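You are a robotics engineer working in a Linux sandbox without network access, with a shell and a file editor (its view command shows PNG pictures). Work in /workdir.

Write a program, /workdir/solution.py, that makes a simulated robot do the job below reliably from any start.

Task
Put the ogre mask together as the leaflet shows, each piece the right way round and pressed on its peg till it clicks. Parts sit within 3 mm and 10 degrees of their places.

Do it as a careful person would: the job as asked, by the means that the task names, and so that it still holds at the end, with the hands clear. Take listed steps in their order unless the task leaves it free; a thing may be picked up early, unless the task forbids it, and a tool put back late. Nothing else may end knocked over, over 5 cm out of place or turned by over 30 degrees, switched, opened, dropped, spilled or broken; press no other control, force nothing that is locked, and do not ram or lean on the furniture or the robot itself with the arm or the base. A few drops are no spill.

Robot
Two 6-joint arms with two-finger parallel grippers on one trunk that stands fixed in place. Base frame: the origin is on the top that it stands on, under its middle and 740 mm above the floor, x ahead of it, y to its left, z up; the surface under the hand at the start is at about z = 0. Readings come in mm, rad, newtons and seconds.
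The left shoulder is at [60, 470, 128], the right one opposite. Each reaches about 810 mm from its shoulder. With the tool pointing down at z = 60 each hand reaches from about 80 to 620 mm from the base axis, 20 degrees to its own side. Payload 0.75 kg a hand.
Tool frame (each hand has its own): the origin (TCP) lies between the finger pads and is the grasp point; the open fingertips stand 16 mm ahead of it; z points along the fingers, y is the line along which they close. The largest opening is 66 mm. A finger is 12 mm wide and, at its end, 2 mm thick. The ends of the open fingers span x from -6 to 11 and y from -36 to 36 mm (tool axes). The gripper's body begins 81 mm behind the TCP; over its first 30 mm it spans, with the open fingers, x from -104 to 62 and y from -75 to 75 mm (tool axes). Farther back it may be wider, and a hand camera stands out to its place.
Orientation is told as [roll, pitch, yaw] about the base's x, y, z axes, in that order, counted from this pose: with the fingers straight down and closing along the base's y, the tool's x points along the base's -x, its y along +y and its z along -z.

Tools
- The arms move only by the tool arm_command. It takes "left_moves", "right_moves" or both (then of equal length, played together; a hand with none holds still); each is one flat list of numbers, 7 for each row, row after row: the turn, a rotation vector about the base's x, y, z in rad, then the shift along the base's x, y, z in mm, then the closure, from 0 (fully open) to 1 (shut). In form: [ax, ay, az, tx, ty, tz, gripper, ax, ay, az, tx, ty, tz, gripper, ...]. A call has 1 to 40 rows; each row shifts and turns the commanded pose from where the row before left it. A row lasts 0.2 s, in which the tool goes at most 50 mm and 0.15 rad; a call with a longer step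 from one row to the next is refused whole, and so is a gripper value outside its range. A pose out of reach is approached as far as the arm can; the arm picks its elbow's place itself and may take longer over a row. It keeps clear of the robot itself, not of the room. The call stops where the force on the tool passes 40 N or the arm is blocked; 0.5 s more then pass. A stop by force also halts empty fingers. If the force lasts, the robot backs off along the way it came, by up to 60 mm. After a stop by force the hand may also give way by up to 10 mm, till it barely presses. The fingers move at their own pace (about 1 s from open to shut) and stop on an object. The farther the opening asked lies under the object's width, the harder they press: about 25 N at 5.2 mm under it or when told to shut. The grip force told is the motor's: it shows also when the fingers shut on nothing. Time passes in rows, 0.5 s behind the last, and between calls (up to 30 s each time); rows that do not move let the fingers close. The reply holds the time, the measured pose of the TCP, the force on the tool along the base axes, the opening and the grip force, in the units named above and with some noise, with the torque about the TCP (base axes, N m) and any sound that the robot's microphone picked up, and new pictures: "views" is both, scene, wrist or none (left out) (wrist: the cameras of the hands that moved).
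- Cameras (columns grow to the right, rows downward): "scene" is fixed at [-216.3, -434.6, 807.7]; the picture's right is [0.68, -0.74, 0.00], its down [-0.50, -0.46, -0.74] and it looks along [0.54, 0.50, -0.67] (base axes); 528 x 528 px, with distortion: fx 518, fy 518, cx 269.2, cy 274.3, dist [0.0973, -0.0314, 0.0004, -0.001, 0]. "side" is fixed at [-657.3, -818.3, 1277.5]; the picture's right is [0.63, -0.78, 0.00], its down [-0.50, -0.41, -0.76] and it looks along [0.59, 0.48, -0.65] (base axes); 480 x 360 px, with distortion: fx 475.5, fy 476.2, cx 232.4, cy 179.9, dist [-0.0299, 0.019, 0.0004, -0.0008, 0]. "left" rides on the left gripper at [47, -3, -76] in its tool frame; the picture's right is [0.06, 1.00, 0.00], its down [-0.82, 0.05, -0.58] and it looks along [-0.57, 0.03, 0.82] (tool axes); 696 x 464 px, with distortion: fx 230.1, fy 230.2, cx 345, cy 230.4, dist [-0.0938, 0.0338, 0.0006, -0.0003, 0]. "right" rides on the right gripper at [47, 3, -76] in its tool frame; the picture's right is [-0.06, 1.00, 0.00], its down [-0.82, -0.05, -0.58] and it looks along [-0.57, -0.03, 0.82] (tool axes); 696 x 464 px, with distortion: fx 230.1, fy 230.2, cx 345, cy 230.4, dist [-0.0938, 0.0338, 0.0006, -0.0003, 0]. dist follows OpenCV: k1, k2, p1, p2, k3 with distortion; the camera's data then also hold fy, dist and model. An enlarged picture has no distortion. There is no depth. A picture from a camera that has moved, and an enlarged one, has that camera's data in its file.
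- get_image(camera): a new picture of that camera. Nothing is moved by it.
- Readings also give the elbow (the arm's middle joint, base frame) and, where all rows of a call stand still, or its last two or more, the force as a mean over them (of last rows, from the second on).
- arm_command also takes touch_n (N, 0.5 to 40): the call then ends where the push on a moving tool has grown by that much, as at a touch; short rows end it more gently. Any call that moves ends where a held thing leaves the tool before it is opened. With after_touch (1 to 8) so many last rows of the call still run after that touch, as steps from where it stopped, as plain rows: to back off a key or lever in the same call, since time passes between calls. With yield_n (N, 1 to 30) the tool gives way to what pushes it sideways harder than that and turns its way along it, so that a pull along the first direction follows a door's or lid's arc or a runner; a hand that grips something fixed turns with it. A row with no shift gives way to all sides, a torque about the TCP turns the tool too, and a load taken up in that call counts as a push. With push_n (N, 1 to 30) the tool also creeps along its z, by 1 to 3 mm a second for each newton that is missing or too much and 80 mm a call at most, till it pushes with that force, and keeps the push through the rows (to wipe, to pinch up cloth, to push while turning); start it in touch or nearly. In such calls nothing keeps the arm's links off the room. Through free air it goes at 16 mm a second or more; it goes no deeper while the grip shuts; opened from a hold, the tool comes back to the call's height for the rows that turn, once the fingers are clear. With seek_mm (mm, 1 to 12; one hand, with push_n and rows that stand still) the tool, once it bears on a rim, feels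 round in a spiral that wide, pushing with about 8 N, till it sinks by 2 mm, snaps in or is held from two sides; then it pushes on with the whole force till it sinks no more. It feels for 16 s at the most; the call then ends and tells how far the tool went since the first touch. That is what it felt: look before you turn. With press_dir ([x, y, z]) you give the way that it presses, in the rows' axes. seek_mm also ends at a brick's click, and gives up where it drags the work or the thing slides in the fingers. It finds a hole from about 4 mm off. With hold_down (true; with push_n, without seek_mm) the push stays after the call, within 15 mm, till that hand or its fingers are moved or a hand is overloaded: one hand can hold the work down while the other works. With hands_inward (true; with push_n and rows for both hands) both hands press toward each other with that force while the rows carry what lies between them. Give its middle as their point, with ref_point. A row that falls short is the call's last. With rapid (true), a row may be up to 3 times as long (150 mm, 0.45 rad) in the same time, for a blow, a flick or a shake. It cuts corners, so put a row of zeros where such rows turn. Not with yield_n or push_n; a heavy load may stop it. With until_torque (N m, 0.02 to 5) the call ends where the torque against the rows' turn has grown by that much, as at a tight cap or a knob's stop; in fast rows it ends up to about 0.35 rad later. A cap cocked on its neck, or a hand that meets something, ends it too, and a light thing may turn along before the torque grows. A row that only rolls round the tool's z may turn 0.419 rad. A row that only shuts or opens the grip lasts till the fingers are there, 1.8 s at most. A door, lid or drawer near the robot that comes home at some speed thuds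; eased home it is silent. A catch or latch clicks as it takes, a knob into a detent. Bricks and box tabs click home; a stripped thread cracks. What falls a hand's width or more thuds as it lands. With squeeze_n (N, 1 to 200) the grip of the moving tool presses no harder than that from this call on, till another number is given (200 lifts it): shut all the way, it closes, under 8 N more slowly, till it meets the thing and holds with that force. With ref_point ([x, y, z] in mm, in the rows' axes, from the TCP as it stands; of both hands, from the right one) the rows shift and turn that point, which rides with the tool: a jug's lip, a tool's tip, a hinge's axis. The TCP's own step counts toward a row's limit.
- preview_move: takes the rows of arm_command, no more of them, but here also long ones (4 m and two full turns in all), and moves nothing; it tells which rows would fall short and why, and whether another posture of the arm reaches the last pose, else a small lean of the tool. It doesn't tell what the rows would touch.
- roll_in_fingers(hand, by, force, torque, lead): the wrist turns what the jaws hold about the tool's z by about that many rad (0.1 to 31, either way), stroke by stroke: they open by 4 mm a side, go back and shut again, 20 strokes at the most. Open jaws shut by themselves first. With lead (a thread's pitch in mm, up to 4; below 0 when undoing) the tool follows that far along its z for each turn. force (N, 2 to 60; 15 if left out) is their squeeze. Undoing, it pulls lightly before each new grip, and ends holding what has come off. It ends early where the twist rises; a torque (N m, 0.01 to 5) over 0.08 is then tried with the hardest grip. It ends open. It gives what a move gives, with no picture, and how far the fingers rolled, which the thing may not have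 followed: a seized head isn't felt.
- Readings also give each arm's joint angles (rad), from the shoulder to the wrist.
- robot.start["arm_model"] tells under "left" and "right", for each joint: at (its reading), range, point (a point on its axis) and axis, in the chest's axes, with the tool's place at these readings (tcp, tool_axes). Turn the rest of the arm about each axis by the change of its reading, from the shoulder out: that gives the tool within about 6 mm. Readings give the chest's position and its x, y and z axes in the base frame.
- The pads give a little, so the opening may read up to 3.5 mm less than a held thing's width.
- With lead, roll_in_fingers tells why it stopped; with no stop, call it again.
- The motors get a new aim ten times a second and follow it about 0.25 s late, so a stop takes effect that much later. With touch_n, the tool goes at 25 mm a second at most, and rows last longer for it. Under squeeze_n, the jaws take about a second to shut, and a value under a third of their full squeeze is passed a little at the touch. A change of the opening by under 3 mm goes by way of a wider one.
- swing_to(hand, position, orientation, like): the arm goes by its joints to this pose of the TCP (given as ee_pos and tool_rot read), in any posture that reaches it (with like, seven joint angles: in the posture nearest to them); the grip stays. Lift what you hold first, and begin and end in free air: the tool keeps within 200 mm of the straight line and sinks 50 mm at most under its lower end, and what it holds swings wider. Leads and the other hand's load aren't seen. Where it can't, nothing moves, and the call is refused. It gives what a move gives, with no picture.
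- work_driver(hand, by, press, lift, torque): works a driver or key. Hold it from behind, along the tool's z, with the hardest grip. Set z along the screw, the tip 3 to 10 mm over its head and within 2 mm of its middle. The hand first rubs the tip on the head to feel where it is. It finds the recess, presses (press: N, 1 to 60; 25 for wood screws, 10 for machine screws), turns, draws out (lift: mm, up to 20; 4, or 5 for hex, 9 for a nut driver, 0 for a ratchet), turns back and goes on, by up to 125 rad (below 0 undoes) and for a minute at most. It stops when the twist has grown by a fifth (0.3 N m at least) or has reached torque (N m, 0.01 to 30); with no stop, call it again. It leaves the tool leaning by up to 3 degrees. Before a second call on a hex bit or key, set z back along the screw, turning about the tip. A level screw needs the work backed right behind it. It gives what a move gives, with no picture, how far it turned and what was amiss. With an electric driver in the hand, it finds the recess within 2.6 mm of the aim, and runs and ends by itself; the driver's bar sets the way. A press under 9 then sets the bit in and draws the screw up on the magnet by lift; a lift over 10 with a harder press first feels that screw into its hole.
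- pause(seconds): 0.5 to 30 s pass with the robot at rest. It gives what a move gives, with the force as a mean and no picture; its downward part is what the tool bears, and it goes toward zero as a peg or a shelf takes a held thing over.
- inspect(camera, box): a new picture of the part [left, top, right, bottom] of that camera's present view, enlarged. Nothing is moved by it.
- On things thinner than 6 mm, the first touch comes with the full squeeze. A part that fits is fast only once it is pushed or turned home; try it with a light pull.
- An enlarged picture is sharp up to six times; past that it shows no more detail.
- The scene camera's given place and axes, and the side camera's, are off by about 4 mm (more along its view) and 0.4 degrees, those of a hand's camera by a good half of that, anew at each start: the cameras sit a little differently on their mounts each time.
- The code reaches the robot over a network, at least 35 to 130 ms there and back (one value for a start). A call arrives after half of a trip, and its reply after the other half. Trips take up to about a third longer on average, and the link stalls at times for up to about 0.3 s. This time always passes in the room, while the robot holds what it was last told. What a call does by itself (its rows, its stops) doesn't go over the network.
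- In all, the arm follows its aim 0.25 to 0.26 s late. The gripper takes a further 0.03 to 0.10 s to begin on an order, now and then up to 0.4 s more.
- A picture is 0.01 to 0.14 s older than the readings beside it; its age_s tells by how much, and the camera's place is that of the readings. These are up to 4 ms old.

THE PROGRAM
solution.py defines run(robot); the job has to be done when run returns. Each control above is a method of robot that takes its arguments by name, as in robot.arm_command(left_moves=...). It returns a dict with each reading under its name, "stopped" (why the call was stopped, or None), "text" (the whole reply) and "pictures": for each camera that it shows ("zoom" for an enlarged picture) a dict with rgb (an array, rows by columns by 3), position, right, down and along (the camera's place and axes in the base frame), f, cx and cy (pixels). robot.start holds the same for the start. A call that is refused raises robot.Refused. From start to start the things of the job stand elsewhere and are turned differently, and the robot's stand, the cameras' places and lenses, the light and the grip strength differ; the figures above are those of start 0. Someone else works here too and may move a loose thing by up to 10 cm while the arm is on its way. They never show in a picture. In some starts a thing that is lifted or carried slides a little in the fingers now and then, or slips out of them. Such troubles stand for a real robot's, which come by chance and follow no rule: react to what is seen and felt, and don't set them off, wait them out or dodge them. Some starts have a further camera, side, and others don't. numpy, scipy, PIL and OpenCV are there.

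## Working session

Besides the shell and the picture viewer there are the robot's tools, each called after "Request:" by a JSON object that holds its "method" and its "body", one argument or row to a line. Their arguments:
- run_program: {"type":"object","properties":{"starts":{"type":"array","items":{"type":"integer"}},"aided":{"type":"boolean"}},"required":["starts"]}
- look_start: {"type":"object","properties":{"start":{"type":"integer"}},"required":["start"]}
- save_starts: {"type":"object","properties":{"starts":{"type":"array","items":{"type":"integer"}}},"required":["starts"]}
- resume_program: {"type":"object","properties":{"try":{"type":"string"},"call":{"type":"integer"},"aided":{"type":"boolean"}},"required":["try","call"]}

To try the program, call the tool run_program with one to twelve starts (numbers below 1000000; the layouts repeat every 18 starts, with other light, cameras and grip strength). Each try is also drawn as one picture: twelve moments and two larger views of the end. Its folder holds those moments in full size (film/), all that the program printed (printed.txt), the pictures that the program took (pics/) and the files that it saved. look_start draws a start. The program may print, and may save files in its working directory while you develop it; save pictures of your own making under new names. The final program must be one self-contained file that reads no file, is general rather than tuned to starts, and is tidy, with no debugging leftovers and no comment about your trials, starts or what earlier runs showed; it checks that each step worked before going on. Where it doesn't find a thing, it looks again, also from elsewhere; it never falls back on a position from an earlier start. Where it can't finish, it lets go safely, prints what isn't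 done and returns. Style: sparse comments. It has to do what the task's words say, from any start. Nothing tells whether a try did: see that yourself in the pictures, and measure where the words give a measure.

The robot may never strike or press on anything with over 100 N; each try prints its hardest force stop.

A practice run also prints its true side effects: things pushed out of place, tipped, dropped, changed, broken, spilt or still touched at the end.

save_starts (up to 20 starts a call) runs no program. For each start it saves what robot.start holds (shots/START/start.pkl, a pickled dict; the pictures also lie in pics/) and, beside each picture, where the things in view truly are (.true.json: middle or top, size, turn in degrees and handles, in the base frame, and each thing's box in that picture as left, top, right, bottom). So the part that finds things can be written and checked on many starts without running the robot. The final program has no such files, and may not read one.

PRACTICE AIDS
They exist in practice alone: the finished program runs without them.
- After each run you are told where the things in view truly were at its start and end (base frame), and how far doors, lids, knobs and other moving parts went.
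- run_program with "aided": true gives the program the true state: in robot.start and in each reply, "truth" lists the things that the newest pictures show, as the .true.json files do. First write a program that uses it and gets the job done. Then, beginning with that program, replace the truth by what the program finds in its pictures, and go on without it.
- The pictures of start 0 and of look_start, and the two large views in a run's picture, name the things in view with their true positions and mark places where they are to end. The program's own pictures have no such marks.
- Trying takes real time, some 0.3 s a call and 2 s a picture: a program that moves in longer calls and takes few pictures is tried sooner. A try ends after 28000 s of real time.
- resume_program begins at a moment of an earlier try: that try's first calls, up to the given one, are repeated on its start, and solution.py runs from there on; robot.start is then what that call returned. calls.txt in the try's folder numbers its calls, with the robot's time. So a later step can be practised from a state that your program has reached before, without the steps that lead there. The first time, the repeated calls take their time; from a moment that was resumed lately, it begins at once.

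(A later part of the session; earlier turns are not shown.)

View /workdir/v/a.png

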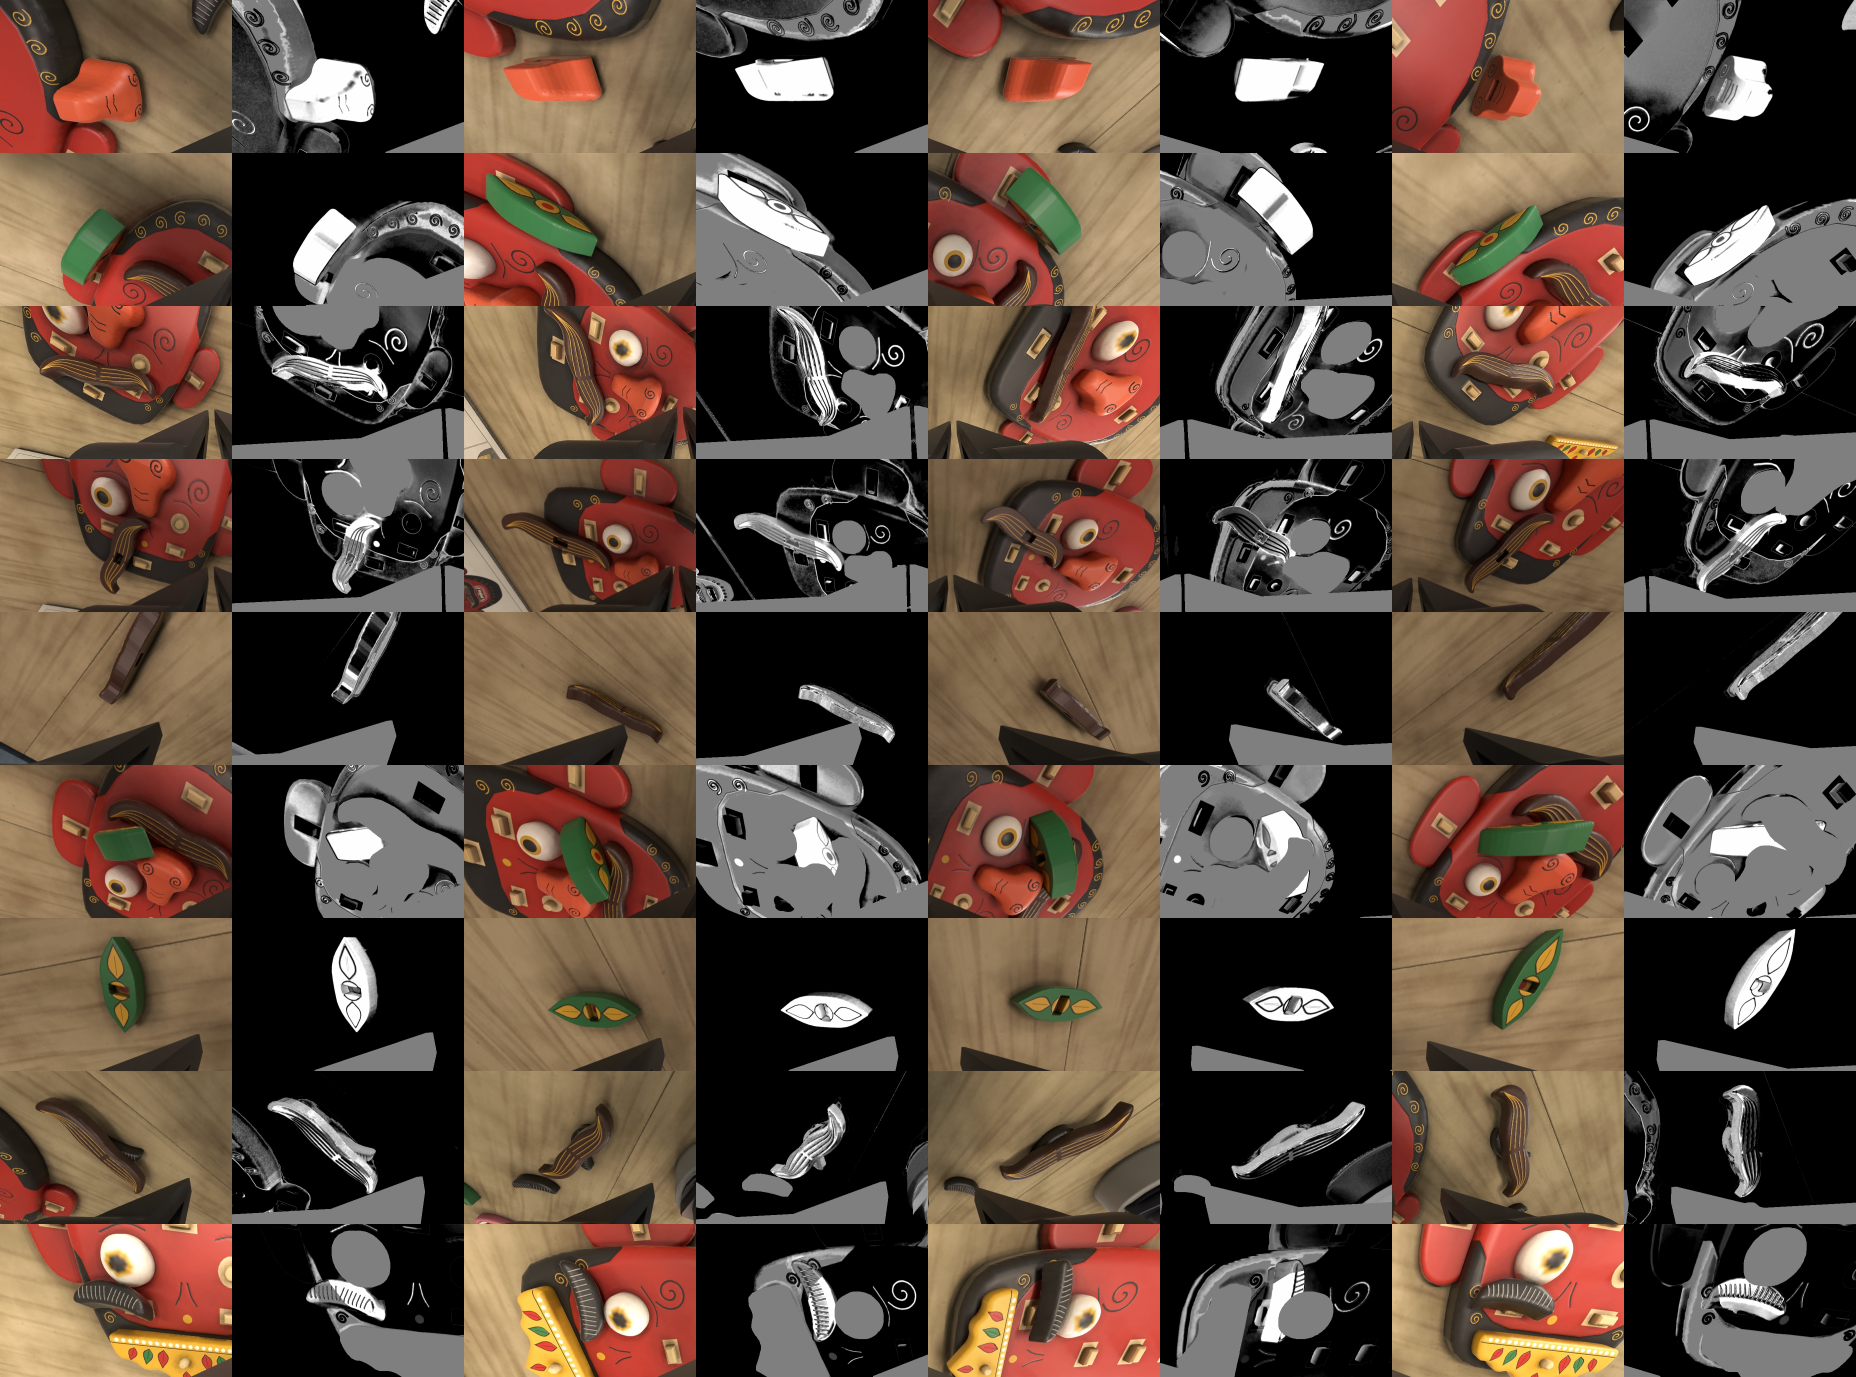

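```bash
cd /workdir && cat src/a_head.py && cut -c1-200 src/c_parts.py && grep -n "^[A-Z_]* =\|^def \|^class " src/b_models.py | cut -c1-160
```

```text
"""Puts the ogre mask together in the leaflet's order.

The arm's readings are off by some millimetres and degrees, so every grasp and every
fit is steered by the hand cameras: drawn models of the mask and of each piece are
fitted to the pictures. Lengths are in mm; poses are 4 x 4 matrices.
"""
from functools import cached_property
from itertools import product

import cv2
import numpy as np
from scipy.linalg import block_diag
from scipy.ndimage import gaussian_filter, map_coordinates
from scipy.spatial import cKDTree
from scipy.spatial.transform import Rotation


class Setback(Exception):
    """A step didn't work out and has to be begun again."""


def check(condition, trouble):
    if not condition:
        raise Setback(trouble)


def cheapest(options, default=None):
    return min(options, key=lambda option: option[0], default=default)


def pose(shift=(0, 0, 0), turn=(0, 0, 0)):
    m = np.eye(4)
    m[:3, :3] = cv2.Rodrigues(np.array(turn, float))[0]
    m[:3, 3] = shift
    return m


def flat(x, y, z, yaw=0.0):
    return pose((x, y, z), (0, 0, yaw))


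def lifted(m, height):
    return pose((0, 0, height)) @ m


def inv(m):
    return np.linalg.inv(m)


def carry(m, points):
    return np.asarray(points, float) @ m[:3, :3].T + m[:3, 3]


def turn_of(m):
    return Rotation.from_matrix(m[:3, :3]).as_rotvec()


def twist(m):
    return np.r_[m[:3, 3], turn_of(m)]


def gap(a, b):
    """The shift and turn, about the fixed axes, that lead from one pose to another."""
    return np.r_[b[:3, 3] - a[:3, 3], turn_of(b @ inv(a))]


def yaw_of(m):
    return np.arctan2(m[1, 0] - m[0, 1], m[0, 0] + m[1, 1])


def lean_of(m):
    """What is left of a pose's turn without its yaw."""
    return turn_of(m @ flat(0, 0, 0, -yaw_of(m)))


def tilt_of(m):
    return np.arccos(np.clip(m[2, 2], -1, 1))


def wrap(angle):
    return (angle + np.pi) % (2 * np.pi) - np.pi


def norm(v):
    return np.linalg.norm(v, axis=-1)


def unit(v):
    return v / np.maximum(norm(v), 1e-9)[..., None]




def painted_leaf(colour, x0, y0, x1, y1, width, rim):
    tip = unit(np.array([x1 - x0, y1 - y0])) * rim
    return [(BLACK, leaf(x0, y0, x1, y1, width), 0),
            (colour, leaf(*(x0, y0) + 1.5 * tip, *(x1, y1) - 2.6 * tip, width - rim), 0)]


# Each piece has its origin at the mouth of its socket and lies as on the mask.
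PIECES = {
    'nose': Model(
        ORANGE, whole(path(0, 28.4, 5.7, 28.3, 7.1, 27.6, 8.5, 25.9, 9.7, 22.6, 10.4, 18.2, 10.7, 13.2, 11.5, 8.1,
                           12.9, 3.6, 14.7, 0.8, 17.6, -1.5, 19.9, -4.2, 21.3, -8, 21.5, -11.4, 20.7, -14.9,
                           18.3, -18.5, 14.5, -21.1, 9.5, -22.9, 4.4, -23.6, 0, -23.7)),
        21.4, 30, 8,
        [(BLACK, spiral(12, -12, 57, 6, 0.7, 612), 0.9),
         (BLACK, path(-6, 13, 0, 15, 6, 13), 0.65), (BLACK, path(-6, 8, 0, 10, 6, 8), 0.65)],
        ridge=path(-12, 1, 0, 0.92, 12, 0.785, 29, 0.6)),
    'eye': Model(IVORY, oval(0, 0, 15.05, n=48), 7.2, 19, 15,
                 [(GOLD, oval(0, 0, 7.55), 0), (BLACK, oval(0, 0, 4.95), 0)], period=0),
    'diadem': Model(
        GOLD, whole(path(0, 31.9, 7.2, 25.3, 15.1, 18.7, 19.7, 15.9, 24.3, 14.8, 27.5, 15.1, 31.5, 15.6, 34.4, 14.9,
                         37.1, 12.8, 40.7, 9.7, 44.6, 8, 49.2, 7.8, 52.2, 6.3, 54.8, 2.3, 56.4, -2.9, 57, -8.2,
                         56.1, -11.6, 54.1, -12.7, 0, -13)),
        12.4, 15, 5,
        painted_leaf(RED, 0, 12.2, 0, 25.9, 3.5, 0.45) + painted_leaf(RED, 15.9, -5, 19.2, 11.4, 4.1, 0.5)
        + painted_leaf(GREEN, 26.9, -4.9, 31.7, 9.4, 3.7, 0.45) + painted_leaf(RED, 37.9, -4.7, 43.9, 7.1, 3.2, 0.45)
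        + [(BLACK, path(-53, -7, 53, -7), 0.5)] + [(WHITE, oval(x, -9.7, 1.6, n=12), 0) for x in range(0, 51, 5)]),
    'eyebrow': Model(
        BLACK, whole(path(0, 9.5, 6, 9.2, 12.9, 7.8, 18.5, 5.3, 22.5, 1.6, 24.8, -2.5, 25.5, -6.2, 24.8, -8.7,
                          22.2, -9.5, 17.2, -8.5, 9.7, -6.7, 4.7, -6.1, 0, -6)),
        11.7, 15, 4.6,
        [(WHITE, path(3 + 3 * i, 4.85 - 0.6 * i, 1.2 + 3 * i, -3.9 - 0.37 * i), 0.45) for i in range(7)]),
    'mouth': Model(
        PINK, whole(path(0, 11.7, 15.3, 11.3, 22, 11.8, 27, 13.1, 30.7, 14.5, 32.7, 14.6, 34.8, 13.3, 36.4, 10.3,
                         36.9, 7, 36.3, 2.4, 34, -2.9, 30, -7.6, 24.7, -11.5, 18.7, -13.7, 12.7, -14.6, 0, -14.8)),
        12.1, 14.8, 5,
        [(BLACK, whole(path(0, 3.7, 4, 5.9, 13.2, 6.5, 24.7, 6.5, 31, 13.6, 28.8, -0.85, 25.9, -6.5, 21.3, -7.5,
                            19.8, -5.9, 15.9, -7.3, 4, -7.7, 0, -5.8)), 0),
         (WHITE, path(30, 11.6, 27.9, -0.65, 25.4, -5.7, 21.6, -6.7, 20.7, -4.8, 21.9, -0.65, 25.2, 5.8), 0)]
        + [(WHITE, whole(path(0, 5.1, 1.5, 5.1, 2.8, 2.3, 2.8, -2.3, 1.5, -5.1, 0, -5.1)) + (x, -0.15), 0)
           for x in (3.1, 9.35, 15.6)]),
    'moustache': Model(
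        BROWN, whole(path(0, 7.9, 5, 8.15, 13.7, 8.85, 21, 8.4, 28.3, 6.8, 34.3, 5.4, 38.3, 5, 42.3, 5.5, 46, 7.5,
                          49.3, 10.8, 51.3, 12.3, 52.8, 11.6, 54, 7.8, 53.6, 3.8, 51.2, -0.7, 46.4, -6, 40.3, -9.7,
                          33, -11.6, 23, -12.25, 15.7, -11.75, 9, -10.25, 4.3, -9.4, 0, -9.25)),
        12, 15.2, 6.5,
        [(GOLD, path(*line, 50, 7.8), 0.6) for line in [
            (2, 6.9, 15.7, 5.3, 25.7, 3.2, 31, 2.1, 35.5, 1.75, 40, 2.3, 43, 3.4, 46, 5.1),
            (2, 2.85, 16.3, 1.4, 26.3, 0, 33, -0.6, 37.5, -0.2, 41, 1, 44, 2.9),
            (2, -1.15, 16.3, -2.6, 26.3, -3.3, 32.3, -3.3, 36, -2.5, 39.5, -1, 43, 1.3),
            (2, -5.15, 12, -6.3, 19, -6.7, 26.3, -6.55, 33, -5.7, 38, -3.7, 42, -0.8, 46, 3.2)]]),
    'ear ornament': Model(
        GREEN, whole(path(0, 35.8, 4.8, 29, 8.7, 22.3, 11.2, 16, 12.3, 9.7, 12.7, 0, 12.3, -9.7, 11.2, -16,
                          8.7, -22.3, 4.8, -29, 0, -35.8)),
        16.5, 20, 6,
        painted_leaf(GOLD, 0, 7.55, 0, 31.8, 5.6, 0.6) + painted_leaf(GOLD, 0, -7.55, 0, -31.8, 5.6, 0.6)
        + [(BLACK, oval(0, 0, 7.15), 0), (GOLD, oval(0, 0, 6.6), 0), (RED, oval(0, 0, 3.5), 0)], period=np.pi),
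    'jewel': Model(BLUE, oval(0, 0, 9.95, n=48), 6.7, 16, 10, period=0),
}

8:def path(*numbers):
12:def whole(half):
17:def oval(x, y, a, b=None, n=32):
22:def oblong(x, y, a, b):
26:def spiral(x, y, start, outer, inner, sweep):
32:def leaf(x0, y0, x1, y1, width):
38:def resample(line, step, closed):
48:def lookup(image, uv):
55:def fill(image, uv, colour, line=cv2.LINE_8):
59:class Model:
126:class Mask(Model):
142:FLAT_PEGS = [(0, 0, 0), (0, 87.9, 0), (0, -38, 0), (0, -72.1, 0), (36, 57, 0), (89.8, 8, EAR_LEVEL)]
143:EYE_PEG = (34.1, 26, 0)
145:MASK = Mask(
```

```bash
cd /workdir && cat src/d_vision.py
```

```text
# ---------------------------------------------------------------- vision

FINE = [(1.1, 5), (0.7, 4), (0.45, 3)]


class View:
    """One picture; `read` is its camera's pose by the arm's readings."""

    def __init__(self, picture):
        self.rgb = np.asarray(picture['rgb'], np.float32)
        self.f, self.fy = picture['f'], picture.get('fy', picture['f'])
        self.centre = np.array([picture['cx'], picture['cy']])
        self.dist = picture.get('dist', np.zeros(5))
        axes = np.array([picture['right'], picture['down'], picture['along']]).T
        self.read = pose(picture['position'], Rotation.from_matrix(axes).as_rotvec())
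        self.size = np.array(self.rgb.shape[1::-1])
        self.blurs = {}

    def blurred(self, pixels):
        level = round(3 * np.log2(max(pixels, 0.4)))
        if level not in self.blurs:
            self.blurs[level] = cv2.GaussianBlur(self.rgb, (0, 0), 2 ** (level / 3))
        return self.blurs[level]

    def pixel(self, points):
        """Where points given in the camera's frame show."""
        xy = np.clip(points[..., :2] / np.maximum(points[..., 2:], 1e-3), -3, 3)
        x, y = xy[..., 0], xy[..., 1]
        r2 = x * x + y * y
        k1, k2, p1, p2 = self.dist[:4]
        gain = 1 + k1 * r2 + k2 * r2 * r2
        u = x * gain + 2 * p1 * x * y + p2 * (r2 + 2 * x * x)
        v = y * gain + p1 * (r2 + 2 * y * y) + 2 * p2 * x * y
        return np.stack([u * self.f, v * self.fy], -1) + self.centre

    def shows(self, uv, margin=1):
        return ((uv >= margin) & (uv <= self.size - 1 - margin)).all(-1)

    def blank(self):
        return np.zeros(self.rgb.shape[:2], np.uint8)

    def cover(self, image, points):
        """Marks the convex hull of points given in the camera's frame."""
        points = points[points[:, 2] > 5]
        if len(points) > 2:
            fill(image, cv2.convexHull(self.pixel(points).astype(np.float32))[:, 0], 255)

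    def cover_piece(self, image, model, place):
        rings = self.pixel(carry(place, model.rings()))
        ribs = rings[:, ::3].swapaxes(0, 1)
        for patch in [*rings, *np.hstack([ribs, np.roll(ribs, 1, 0)[:, ::-1]])]:
            fill(image, patch, 255)

    def rectify(self, plane, xs, ys):
        """The picture on a grid of a plane whose pose in the camera's frame is given."""
        x, y = np.meshgrid(xs, ys)
        uv = self.pixel(carry(plane, np.dstack([x, y, 0 * x])))
        return lookup(self.rgb, uv), uv


def silhouette(model, view, place):
    """The points of a body that bound its image, and the ways outward from them."""
    rings = model.rings()
    eye = inv(place)[:3, 3]
    tangent = np.c_[model.outward[:, ::-1] * (-1, 1), np.zeros(len(model.rim))]
    outward = unit(np.cross(tangent, eye - rings[1]))
    rings, outward = np.hstack([rings, rings]), np.vstack([outward, -outward])
    points = rings[np.argmax((rings * outward).sum(-1), 0), np.arange(len(outward))]
    body = view.blank()
    view.cover_piece(body, model, place)
    free = lookup(body, view.pixel(carry(place, points + 1.0 * outward))[None])[0] < 128
    return points[free], outward[free]


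def scan(view, place, lines, hidden, step):
    """The picture's colours along lines of the model, and which lines are in full view."""
    seen = carry(place, lines)
    uv = view.pixel(seen)
    core = uv[:, lines.shape[1] // 2 - 4:lines.shape[1] // 2 + 5]
    clear = view.shows(core).all(1) & (lookup(hidden, core).max(1) == 0)
    blur = 0.6 * step * view.f / max(np.median(seen[..., 2]), 20)
    return lookup(view.blurred(blur), np.clip(uv, 0, view.size - 1)), clear


def peak(score, curve, quality):
    """Where along each line the score is best, refined on `curve`, and the quality there."""
    reach = score.shape[1] // 2
    best = (score * (1 - 0.3 * np.linspace(-1, 1, 2 * reach + 1) ** 2)).argmax(1)
    rows, inner = np.arange(len(score)), np.clip(best, 1, 2 * reach - 1)
    a, b, c = (curve[rows, inner + i] for i in (-1, 0, 1))
    shift = inner - reach + np.clip(0.5 * (a - c) / np.minimum(a - 2 * b + c, -1e-6), -1, 1)
    return shift, np.where(best == inner, np.clip(quality[rows, best], 0, 1), 0)


def find_marks(model, view, place, hidden, step, reach):
    """Looks for the painted edges along their normals. Gives the model's points, their
    normals, how far along these they were seen, and how well they matched."""
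    offsets = np.arange(-5 - reach, 6 + reach)[:, None] * step
    xy = model.edges[:, None, :2] + offsets[reach:-reach] * model.edges[:, None, 2:]
    wanted = model.paint(xy, 0.8 * step)
    wanted -= wanted.mean(1, keepdims=True)
    contrast = norm(wanted.reshape(len(wanted), -1))
    core = model.surface(xy)
    normals = (core[:, 7] - core[:, 3]) / (4 * step)
    normals[:, 2] = np.clip(normals[:, 2], -1, 1)
    values, clear = scan(view, place, core[:, 5, None] + offsets * normals[:, None], hidden, step)
    windows = np.lib.stride_tricks.sliding_window_view(values, 11, 1)
    windows = windows - windows.mean(-1, keepdims=True)
    product = np.einsum('nscw,nwc->ns', windows, wanted) / (contrast[:, None] + 1)
    match = product / np.sqrt((windows ** 2).sum((-1, -2)) + 150)
    shift, quality = peak(product * abs(match), product, (match - 0.45) / 0.3)
    return np.c_[core[:, 5], normals, shift * step, quality][clear & (contrast > 25)]


def find_outline(model, view, place, hidden, step, reach):
    """The same for the silhouette, where the body's colour gives way to what is behind it."""
    points, outward = silhouette(model, view, place)
    offsets = np.arange(-3 - reach, 4 + reach)[:, None] * step
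    values, clear = scan(view, place, points[:, None] + offsets * outward[:, None], hidden, step)
    hue, own = tone(values, 0.8), tone(model.colour, 0.8)
    inner = hue[clear, :reach + 2].reshape(-1, 3)
    inner = inner[norm(inner - own) < 0.32]
    behind = hue[:, -3:].mean(1, keepdims=True) - (np.median(inner, 0) if len(inner) > 10 else own)
    windows = np.lib.stride_tricks.sliding_window_view((hue * unit(behind)).sum(-1), 7, 1)
    rise = windows @ (-0.25, -0.35, -0.4, 0, 0.4, 0.35, 0.25)
    shift, quality = peak(rise, rise, (rise / (norm(behind) + 0.1) - 0.15) / 0.2)
    return np.c_[points, outward, shift * step, quality][clear]


def find_fingers(width, view, place, hidden, step, reach):
    """The same for the edges of the open fingers, which are darker than the table."""
    points, outward = [], []
    for side in (1, -1):
        corners = np.array([(-7.5, 10.4, 15), (-4.9, 2, 0), (-4.9, 0, 0), (4.9, 0, 0), (7.5, 0, 15)])
        corners = (corners + (0, width / 2, 0)) * (1, side, 1)
        for a, b in zip(corners, corners[1:]):
            along = a + (b - a) * np.linspace(0.15, 0.85, int(norm(b - a)))[:, None]
            points.append(along)
            outward.append(unit(np.cross(b - a, inv(place)[:3, 3] - along)) * side)
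    points, outward = np.vstack(points), np.vstack(outward)
    offsets = np.arange(-2 - reach, 3 + reach)[:, None] * step
    values, clear = scan(view, place, points[:, None] + offsets * outward[:, None], hidden, step)
    windows = np.lib.stride_tricks.sliding_window_view(values[..., 0], 5, 1)
    rise = windows @ (-1, -1, 0, 1, 1)
    clean = rise / (windows.sum(-1) + 20)
    shift, quality = peak(rise * abs(clean), rise, (clean - 0.1) / 0.1)
    return np.c_[points, outward, shift * step, quality][clear]


def find_edges(model, view, group, seat, hidden, step, reach):
    """Edge points in the group's frame, the planes through the camera in which they
    were seen, and their quality. A number for a model means the fingers, opened so far."""
    place = group @ seat
    eye = inv(place)[:3, 3]
    if isinstance(model, Model):
        face = model if model is MASK or eye[2] > 0 else model.underside
        ways = [(find_marks, face)] * bool(face.marks and abs(unit(eye)[2]) > 0.3)
        ways += [(find_outline, model)] * (model is not MASK)
    else:
        ways = [(find_fingers, model)]
    found = np.vstack([np.zeros((0, 8))] + [way(body, view, place, hidden, step, reach) for way, body in ways])
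    points, normals = found[:, :3], found[:, 3:6]
    seen = carry(place, points + found[:, 6:7] * normals)
    up = (0, 0, 1) if isinstance(model, Model) else eye - points
    planes = unit(np.cross(seen, np.cross(normals, up) @ place[:3, :3].T))
    return np.c_[carry(seat, points), planes, found[:, 7]]


class Fit:
    """A model's pose in the camera's frame (`place`), the share of its visible edges
    that agree with it, and how firmly the picture fixes it (`firmness`, 6 x 6)."""

    def __init__(self, place, share=0.0, count=0, firmness=None):
        self.place, self.share, self.count = place, share, count
        self.firmness = np.zeros((6, 6)) if firmness is None else firmness


def fit_bodies(bodies, view, guess, slack, steps):
    """Refines the pose of a rigid group of (model, its pose in the group, hidden pixels).
    `slack` is how far the guess may be off along and about the group's axes."""
    stiffness = np.diag(1 / np.array(slack, float) ** 2)
    place = guess
    for step, reach in steps:
        found = np.vstack([find_edges(model, view, place, seat, hidden, step, reach) for model, seat, hidden in bodies])
        if len(found) < 8:
            return Fit(guess)
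        points, planes, quality = found[:, :3], found[:, 3:6], found[:, 6]
        for tolerance in np.array([4, 3, 2, 1.5, 1, 1]) * step:
            across = planes @ place[:3, :3]
            error = (carry(place, points) * planes).sum(1)
            slope = np.hstack([across, np.cross(points, across)])
            weight = quality / (1 + (error / tolerance) ** 2) ** 2 / (3 * step) ** 2
            firmness = slope.T @ (slope * weight[:, None])
            pull = slope.T @ (weight * error) + stiffness @ twist(inv(guess) @ place)
            change = -np.linalg.solve(firmness + stiffness, pull)
            place = place @ pose(change[:3], change[3:])
    agree = quality * (abs(error) < 1.5 * step)
    return Fit(place, agree.mean(), agree.sum(), firmness)


def fit_model(model, view, guess, hidden, slack, steps):
    return fit_bodies([(model, np.eye(4), hidden)], view, guess, slack, steps)


def fit_all_round(model, looks, place, slacks):
    """Refines a pose in several (view, camera's pose, hidden pixels). Gives the mean share too."""
    for slack in slacks:
        fits = [fit_model(model, view, inv(eye) @ place, hidden, [slack] * 3 + [slack / 20] * 3, FINE)
                for view, eye, hidden in looks]
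        change = np.mean([twist(inv(place) @ look[1] @ fit.place) for look, fit in zip(looks, fits)], 0)
        place = place @ pose(change[:3], change[3:])
    return np.mean([fit.share for fit in fits]), place


def search_poses(model, field, corner, cell):
    """The unlike poses, the best first, in which a body lies within the positive part of a field."""
    middle = model.corners().mean(0)
    points = model.rings()[[0, 1, 5, 8], ::max(1, len(model.rim) // 32)].reshape(-1, 3) - middle
    points -= 0.8 * unit(points)
    chance = np.random.default_rng(0)
    turns = Rotation.random(300, chance)
    shifts = np.tile(corner + cell * np.argwhere(field > 0.6 * field.max()).mean(0), (300, 1))
    for stride, kept in zip(np.geomspace(8, 0.6, 24), np.geomspace(300, 24, 24).astype(int)):
        tries = 2400 // len(shifts)
        each = np.repeat(np.arange(len(shifts)), tries)
        steps = chance.normal(0, 0.6 * stride, (len(each), 6)) * (np.arange(len(each)) % tries > 0)[:, None]
        turns, shifts = Rotation.from_rotvec(steps[:, 3:] / 22) * turns[each], shifts[each] + steps[:, :3]
        cells = (turns.as_matrix() @ points.T + (shifts - corner)[..., None]).swapaxes(0, 1) / cell
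        scores = map_coordinates(gaussian_filter(field, 0.3 * stride / cell), cells, order=1, cval=-1).mean(1)
        best = scores.reshape(-1, tries).argmax(1) + tries * np.arange(len(each) // tries)
        best = best[np.argsort(-scores[best])[:kept]]
        turns, shifts = turns[best], shifts[best]
    if not model.period:  # its bulk tells little of how it is turned
        return [flat(*shifts[0], yaw) @ pose(turn=(tilt, 0, 0)) @ pose(-middle)
                for tilt, count in ((0, 1), (np.pi, 1), (2.6, 5), (1.8, 5), (0.8, 4))
                for yaw in np.arange(count) * 2 * np.pi / count]
    poses = []
    for turn, shift in zip(turns.as_rotvec(), shifts):
        for flip in (0, np.pi):
            place = pose(shift, turn) @ pose(turn=(0, flip, 0)) @ pose(-middle)
            if all(norm((place - other)[:3, 1:3].T).max() > 0.45 for other in poses):
                poses.append(place)
    return poses


def find_pose(model, looks, point, wood, mask):
    """The pose of a piece that lies anyhow near a point; None if the pictures don't show one."""
    reach = model.radius + 25
    corner = np.r_[point[:2] - reach, -2]
    grid = corner + 1.5 * np.stack(np.indices((int(reach / 0.75),) * 2 + (56,)), -1)
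    colours = [model.colour] + [mark[0] for mark in model.marks]
    votes = [lookup(evidence(view, wood, colours, inv(eye) @ mask, hidden), view.pixel(carry(inv(eye), grid)))
             for view, eye, hidden in looks]
    field = (np.mean(votes, 0) + np.min(votes, 0)) / 2
    if field.max() < 0.2:
        return None
    results = [(0, place) for place in search_poses(model, field, corner, 1.5)]
    for kept, slacks in ((16, [4]), (5, [3, 2]), (2, [1])):
        results = sorted((fit_all_round(model, looks, place, slacks) for _, place in results[:kept]),
                         key=lambda result: -result[0])
    return results[0][1] if results[0][0] > 0.55 else None


class Plan:
    """A picture laid flat on a level plane, in colours scaled to those of the models.
    `eye` is the camera's pose; `box` is (x0, x1, y0, y1); `cell` is the grid's step."""

    def __init__(self, view, eye, hidden, box, z, cell):
        self.eye, self.z, self.cell = eye, z, cell
        self.corner = np.array([box[0], box[2]], float)
        xs, ys = np.arange(box[0], box[1], cell / 2), np.arange(box[2], box[3], cell / 2)
        rgb, uv = view.rectify(inv(eye) @ flat(-cell / 4, -cell / 4, z), xs, ys)
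        size = len(xs) // 2, len(ys) // 2
        shrink = lambda image: cv2.resize(image[:2 * size[1], :2 * size[0]], size, interpolation=cv2.INTER_AREA)
        self.known = shrink((view.shows(uv) & (lookup(hidden, uv) == 0)).astype(np.float32)) > 0.99
        rgb = shrink(rgb) + 1
        ratio = np.log(rgb / wood_colour(view, hidden))
        light = ratio.mean(-1)
        wood = (self.known & (norm(ratio - light[..., None]) < 0.13) & (abs(light) < 0.7)).astype(np.float32)
        spread = lambda image: cv2.GaussianBlur(image, (0, 0), 20 / cell)
        local = np.exp(spread(ratio * wood[..., None]) / (spread(wood) + 0.01)[..., None])
        self.rgb = (np.exp(ratio) / local * WOOD).astype(np.float32)
        self.excess = np.where(self.known[..., None], tone(self.rgb) - tone(WOOD), 0).astype(np.float32)

    def picture_of(self, model, at, yaw):
        """How a model standing at `at` would differ from the bare table, and its outskirts."""
        n = int((model.radius + 12) / self.cell)
        grid = np.dstack(np.meshgrid(*[np.arange(-n, n + 1.0) * self.cell] * 2))
        lean = (at - self.eye[:2, 3]) / (self.eye[2, 3] - self.z)
        back = flat(0, 0, 0, yaw)[:2, :2]
        image = np.zeros(grid.shape[:2] + (3,), np.float32) + tone(WOOD)
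        if model is MASK:
            return tone(MASK.paint(grid @ back, 1.0) + 0.0) - tone(WOOD), norm(grid) < model.radius + 5
        body = np.zeros(grid.shape[:2], bool)
        for z in np.linspace(0, (model.wall + model.top) / 2, 5):
            xy = (grid - lean * (z - self.z)) @ back
            inside = lookup(model.depth, model.texel(xy)) > 0
            image[inside] = tone(0.7 * np.array(model.colour))
            body |= inside
        image[inside] = tone(model.paint(xy, 0.5 * self.cell))[inside]
        outskirts = cv2.distanceTransform(np.uint8(~body), cv2.DIST_L2, 3) * self.cell < 6
        return cv2.GaussianBlur(image, (0, 0), 0.6) - tone(WOOD), outskirts

    def match(self, model, at, reach, yaws):
        """The best (score, x, y, yaw) near `at`; the score is the share of the picture explained."""
        n = int((model.radius + 12) / self.cell)
        k = int(reach / self.cell)
        centre = np.round((at - self.corner) / self.cell)
        patch, known = (cv2.warpAffine(image, np.c_[np.eye(2), n + k - centre], (2 * (n + k) + 1,) * 2)
                        for image in (self.excess, np.float32(self.known)))
        power = (patch ** 2).sum(-1)

        def trial(yaw):
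            image, outskirts = self.picture_of(model, at, yaw)
            image = np.float32(image * outskirts[..., None])
            weight = (image ** 2).sum(-1)
            shared = cv2.matchTemplate(patch, image, cv2.TM_CCORR)
            own = 0.8 * cv2.matchTemplate(known, weight, cv2.TM_CCORR) + 0.2 * weight.sum()
            there = cv2.matchTemplate(power, np.float32(outskirts), cv2.TM_CCORR)
            gain = np.clip(shared / own, 0.6, 1.3)
            explained = (2 * gain * shared - gain ** 2 * own) / np.maximum(there, 0.3 * weight.sum())
            _, score, _, spot = cv2.minMaxLoc(explained)
            return (score, *(self.corner + (centre + spot - k) * self.cell), yaw)

        best = max(map(trial, yaws))
        if len(yaws) > 1:
            best = max(best, *(trial(best[3] + (yaws[1] - yaws[0]) * part) for part in (-0.35, 0.35)))
        return best

    def blobs(self):
        """The (middle, reach, colours) of each small thing that stands out from the table."""
        stands_out = cv2.GaussianBlur(norm(self.excess), (0, 0), 2.5 / self.cell) > 0.15
        count, labels, stats, middles = cv2.connectedComponentsWithStats(np.uint8(stands_out))
        return [(self.corner + middles[i] * self.cell, stats[i, 2:4].max() * self.cell / 2, self.excess[labels == i])
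                for i in range(1, count) if 200 < stats[i, 4] * self.cell ** 2 < 11000]

    def identify(self, middle, reach, colours):
        """The (score, x, y, yaw, name) of the pieces that a blob may be, the best first."""
        def likeness(name):
            own = tone(PIECES[name].colour) - tone(WOOD)
            return np.exp(-((colours - own) ** 2).sum(-1) / (0.5 * own @ own)).sum()

        found = []
        for name in {'eye', *sorted(PIECES, key=likeness)[-2:]}:
            model = PIECES[name]
            for turn in np.arange(0, model.period - 0.1, np.pi) if model.period else [0]:
                yaws = turn + np.arange(12 if model.period else 1) * np.pi / 12
                found.append((*self.match(model, middle, max(14, reach - 10), yaws), name))
        return sorted(found, reverse=True)


def tone(rgb, discount=0.6):
    """Colour on a scale in which shade counts for less than hue."""
    value = np.log(np.asarray(rgb, np.float32) + 50 * (1.1 - discount))
    return value - discount * value.mean(-1, keepdims=True)


def wood_colour(view, hidden):
    """The table's colour: the commonest tan in the picture."""
    rgb = view.rgb[::4, ::4][hidden[::4, ::4] == 0] + 1
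    warmth, tint = np.log(rgb[:, 0] / rgb[:, 2]), np.log(rgb[:, 1] ** 2 / rgb[:, 0] / rgb[:, 2])
    tan = rgb[(warmth > 0.2) & (warmth < 1) & (tint > 0.07) & (tint < 0.5) & (rgb[:, 1] > 55)]
    return np.median(tan, 0) if len(tan) > 50 else np.array(WOOD, float)


def finger_cover(view, grip, width):
    """The pixels that the fingers may hide; `grip` is the grip's pose in the camera's frame."""
    hidden = view.blank()
    for side in (1, -1):
        for section in ([(-5.4, 5.4, 0, 2.3), (-14, 14, 50, 33)], [(-12, 30, 42, 90), (-12, 30, 72, 90)]):
            corners = [(x, side * (width / 2 + y), z) for x0, x1, z, thick in section
                       for x in (x0, x1) for y in (-0.3, thick)]
            view.cover(hidden, carry(grip, corners))
    return hidden


def peg_cover(view, mask):
    """The pixels behind the pegs; `mask` is the mask's pose in the camera's frame."""
    hidden = view.blank()
    for peg, foot in [(peg, oblong(0, 0, 7.1, 3.5)) for peg in FLAT_PEGS] + [(EYE_PEG, oval(0, 0, 5.2, n=12))]:
        solid = np.vstack([np.c_[foot * size, np.full(len(foot), z)] for size, z in ((1, 0), (0.8, PEG_HEIGHT))])
        for side in (1, -1):
            view.cover(hidden, carry(mask, (solid + peg) * (side, 1, 1)))
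    return hidden


def mask_cover(view, mask):
    hidden = view.blank()
    for outline, top in ((MASK.outline, 0), (oblong(0, 10, 109, 40), EAR_LEVEL)):
        view.cover(hidden, carry(mask, np.vstack([np.c_[outline, np.full(len(outline), z)] for z in (top, -FACE_Z)])))
    return widen(hidden, 3)


def evidence(view, wood, colours, mask, hidden):
    """From -1 to 1, how much more each pixel looks like these colours than like the table or the mask."""
    hue, skin = tone(view.blurred(0.7) * WOOD / wood), view.blank()
    fill(skin, view.pixel(carry(mask, 0.95 * MASK.skin @ np.eye(2, 3))), 255)
    unlike = lambda group, shades: np.min([norm(hue - tone(np.multiply(colour, shade)))
                                           for colour in set(group) for shade in shades], 0)
    own, table = unlike(colours, (1, 0.7)), unlike([WOOD], (1, 0.7, 0.5, 0.35))
    hair = np.where(mask_cover(view, mask), np.minimum(table, unlike([RED, BLACK], (1, 0.6))), table)
    behind = np.where(skin, unlike([RED, PALE], (1, 0.7, 0.5)), hair)
    return np.float32(np.clip(3 * (behind - own) / (behind + own + 0.05), -1, 1) * (hidden == 0))


def widen(image, pixels):
    return cv2.dilate(image, np.ones((2 * pixels + 1,) * 2, np.uint8))
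```

```bash
cd /workdir && cat src/e_arm.py src/f_belief.py
```

```text
# ---------------------------------------------------------------- arms

GRIP = pose((2.4, 0, 16), (0, np.pi, 0))
WRIST = 216
JOINTS = [0, 1, 3, 4, 5, 6]
PLAY = np.array([0.002, 0.011, 0.006, 0.001, 0.0015, 0.0015])
SAG = np.array([0, -0.013, -0.007, 0, -0.002, 0])


class Chain:
    """An arm's kinematics. Poses are those of the grip: its origin lies between the
    fingertips, its z points up the fingers and they close along its y."""

    def __init__(self, start, side):
        model = start['arm_model'][side]
        chest = pose(start['chest position'])
        self.home = np.array(model['at'])[JOINTS]
        self.limits = np.array(model['range'])[JOINTS]
        self.limits[4, 0] = 0.3  # nearer to straight, the wrist may flip over
        self.points = carry(chest, model['point'])[JOINTS]
        self.axes = unit(np.array(model['axis'])[JOINTS])
        axes = Rotation.from_matrix(np.transpose(model['tool_axes']))
        self.rest = chest @ pose(model['tcp'], axes.as_rotvec()) @ GRIP

    def links(self, q):
        """The grip's pose, and a point on each joint's axis with its direction."""
        m, points, axes = np.eye(4), [], []
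        for point, axis, angle in zip(self.points, self.axes, q - self.home):
            points.append(carry(m, point))
            axes.append(m[:3, :3] @ axis)
            step = pose(turn=axis * angle)
            step[:3, 3] = point - step[:3, :3] @ point
            m = m @ step
        return m @ self.rest, np.array(points), np.array(axes)

    def place(self, q):
        return self.links(q)[0]

    def refine(self, q, target, rounds=20):
        """The joint angles near q that give the pose, and whether they do."""
        scale = np.array([1, 1, 1, 200, 200, 200.0])
        for _ in range(rounds):
            place, points, axes = self.links(q)
            error = gap(place, target) * scale
            if norm(error) < 0.01:
                break
            slope = np.hstack([np.cross(axes, place[:3, 3] - points), axes]) * scale
            step = np.linalg.solve(slope @ slope.T + 20 * np.eye(6), slope @ error)
            q = q + step / max(1, abs(step).max() / 0.5)
        return q, norm(error) < 0.3

    def solve(self, target):
        """The joint angles for a pose, elbow up; None if it is out of comfortable reach."""
        wrist = carry(target, (0, 0, WRIST))
        if norm(wrist - self.points[1]) > 597:
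            return None
        q = np.array([self.home[0], 0.1, 1.3, 0, 1.7, 0])
        bearing = lambda point: np.arctan2(*(point - self.points[0])[1::-1])
        q[0] += self.axes[0, 2] * wrap(bearing(wrist) - bearing(self.points[4]))
        place, _, axes = self.links(q)
        q[5] = wrap(yaw_of(target) - yaw_of(place)) * np.sign(axes[5, 2])
        q, found = self.refine(q, target)
        q[5] = wrap(q[5])
        inside = (q > self.limits[:, 0] + 0.08).all() and (q < self.limits[:, 1] - 0.08).all()
        return q if found and inside else None


def read_grip(reply, side):
    turn = Rotation.from_euler('xyz', reply[side + '_tool_rot']) * Rotation.from_rotvec((0, np.pi, 0))
    return pose(reply[side + '_ee_pos'], turn.as_rotvec()) @ GRIP


class Drive(Chain):
    """Moves an arm by its readings. A joint comes to rest short of its `aim` by its
    sag and by the play that friction leaves it, so both are added to every command."""

    def __init__(self, robot, side):
        super().__init__(robot.start, side)
        self.robot, self.side = robot, side
        self.closure, self.snaps, self.pops = 0.0, 0, 0
        self.sag, self.free_sag = SAG.copy(), SAG.copy()
        self.note(robot.start)
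        self.aim = self.q + SAG

    def note(self, reply):
        self.q = self.refine(np.array(reply[self.side + '_joint angles'])[JOINTS], read_grip(reply, self.side), 3)[0]
        self.width = reply[self.side + '_grip_width']
        self.load = reply[self.side + '_ft_force'][2]
        heard = str(reply.get('heard'))
        self.snaps += heard.count('snap') + heard.count('click')
        self.pops += heard.count('pop')

    def send(self, aims):
        """Commands one row for each set of angles."""
        for first in range(0, len(aims), 40):
            poses = [self.place(q) @ inv(GRIP) for q in [self.aim, *aims[first:first + 40]]]
            rows = [gap(a, b) for a, b in zip(poses, poses[1:])]
            moves = [float(v) for row in rows for v in (*row[3:], *row[:3], self.closure)]
            reply = self.robot.arm_command(**{self.side + '_moves': moves})
            self.note(reply)
            if reply['stopped'] or 'out of reach' in reply['text']:
                self.aim, self.sag = self.q, SAG.copy()
                raise Setback(reply['stopped'] or 'the arm fell short')
            self.aim = aims[first:first + 40][-1]

    def line(self, goal, pace):
        """The angles along a straight line to the goal, eased at both ends."""
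        first, last = self.place(self.q), self.place(goal)
        spin = wrap(yaw_of(last) - yaw_of(first))
        by_joints = (goal - self.q) @ self.links((self.q + goal) / 2)[2][:, 2]
        spin += 2 * np.pi * round((by_joints - spin) / (2 * np.pi))
        lean = lean_of(last) - lean_of(first)
        shift = last[:3, 3] - first[:3, 3]
        count = int(np.ceil(1.5 * max(norm(shift) / pace, (abs(spin) + norm(lean)) / 0.13, 0.1)))
        t = np.linspace(0, 1, count + 1)[1:]
        path = [self.q]
        for s in t * t * (3 - 2 * t):
            m = pose(first[:3, 3] + s * shift, lean_of(first) + s * lean) @ flat(0, 0, 0, yaw_of(first) + s * spin)
            path.append(self.refine(path[-1], m)[0])

    def follow(self, aims, slack, trust):
        """Sends the aims, and learns the sag of the joints that moved."""
        before = self.q
        self.send([*aims, aims[-1]])
        self.sag += trust * (abs(self.q - before) > 0.002) * (self.aim - self.q - slack - self.sag)

    def drive(self, goal, pace=40):
        path = self.line(goal, pace)
        slack = self.aim - self.q - self.sag
        for change in np.diff(path, axis=0):
            slack = np.clip(slack + change, -PLAY, PLAY)
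        leads = np.linspace(self.aim - self.q, self.sag + slack, len(path))
        self.follow((path + leads)[1:], slack, 0.5)
        self.free_sag = self.sag.copy()

    def step(self, change, rows=1):
        """A short move of the joints. One that stuck last time is led further."""
        slack, way = self.aim - self.q - self.sag, np.sign(change)
        slack = np.where(way, way * np.maximum(way * slack, PLAY), np.clip(slack, -PLAY - 0.002, PLAY + 0.002))
        aims = np.linspace(self.q, self.q + change, rows + 1)[1:] + self.sag + slack
        self.follow(aims, way * PLAY, 0.4 * abs(way))

    def relax(self):
        """Takes the push off whatever the hand touches."""
        self.sag = self.free_sag.copy()
        self.send([self.q + self.sag] * 2)


class Belief:
    """A Kalman filter over the arms' errors and the places of the things."""

    def __init__(self):
        self.x, self.cov = np.zeros(0), np.zeros((0, 0))

    def add(self, values, spread):
        self.x = np.r_[self.x, values]
        self.cov = block_diag(self.cov, np.diag(np.square(spread)))
        return np.arange(len(self.x) - len(values), len(self.x))

    def loosen(self, slots, spread, keep=1.0):
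        self.x[slots] *= keep
        self.cov[slots] *= keep
        self.cov[:, slots] *= keep
        self.cov[slots, slots] += np.square(spread)

    def linear(self, function, slots):
        """A function of the state: its value and its slope."""
        value = function(self.x)
        slope = np.zeros((len(value), len(self.x)))
        for slot in slots:
            x = self.x.copy()
            x[slot] += 1e-4
            slope[:, slot] = (function(x) - value) / 1e-4
        return value, slope

    def update(self, misfit, slots, firmness, doubt):
        """Draws `misfit` toward zero, unless it is too large to believe. `doubt` is the
        covariance of what the measurement's own firmness leaves out."""
        eye, before = np.eye(len(doubt)), self.x
        for _ in range(2):
            value, slope = self.linear(misfit, slots)
            value = value + slope @ (before - self.x)
            weight = np.linalg.solve(eye + firmness @ (doubt + slope @ self.cov @ slope.T), firmness)
            gain = self.cov @ slope.T @ weight
            self.x = before - gain @ value
        if value @ weight @ value > 36:
            self.x = before
            return False
        self.cov = self.cov - gain @ slope @ self.cov
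        self.cov = (self.cov + self.cov.T) / 2
        return True


class Thing:
    """Something that lies level, at a place that the belief holds."""

    def __init__(self, belief, name, place, spread):
        self.belief, self.name, self.z = belief, name, place[2, 3]
        self.model = PIECES.get(name, MASK)
        self.slots = belief.add([*place[:2, 3], yaw_of(place)], [spread, spread, spread / 60])

    def place(self, x=None):
        x, y, yaw = (self.belief.x if x is None else x)[self.slots]
        return flat(x, y, self.z, yaw)

    def unsettle(self, spread):
        self.belief.loosen(self.slots, [spread, spread, spread / 100])

    def learn(self, arm, fit):
        """Takes in a fit. One that disagrees with the belief means that the thing has moved."""
        ray = np.r_[inv(fit.place)[:3, 3], 0, 0, 0]
        if self.model is MASK:
            doubt = np.diag(np.square([0.3, 0.3, 0.4, 0.003, 0.003, 0.0015])) + np.outer(ray, ray) * 0.002 ** 2
        else:
            doubt = np.diag(np.square([0.5, 0.5, 1, 0.05, 0.05, 0.02])) + np.outer(ray, ray) * 0.015 ** 2
        misfit = lambda x: twist(inv(arm.eye(x) @ fit.place) @ self.place(x))
        for _ in range(2):
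            if self.belief.update(misfit, np.r_[arm.slots, self.slots], fit.firmness, doubt):
                return True
            self.unsettle(60)
        return False
```

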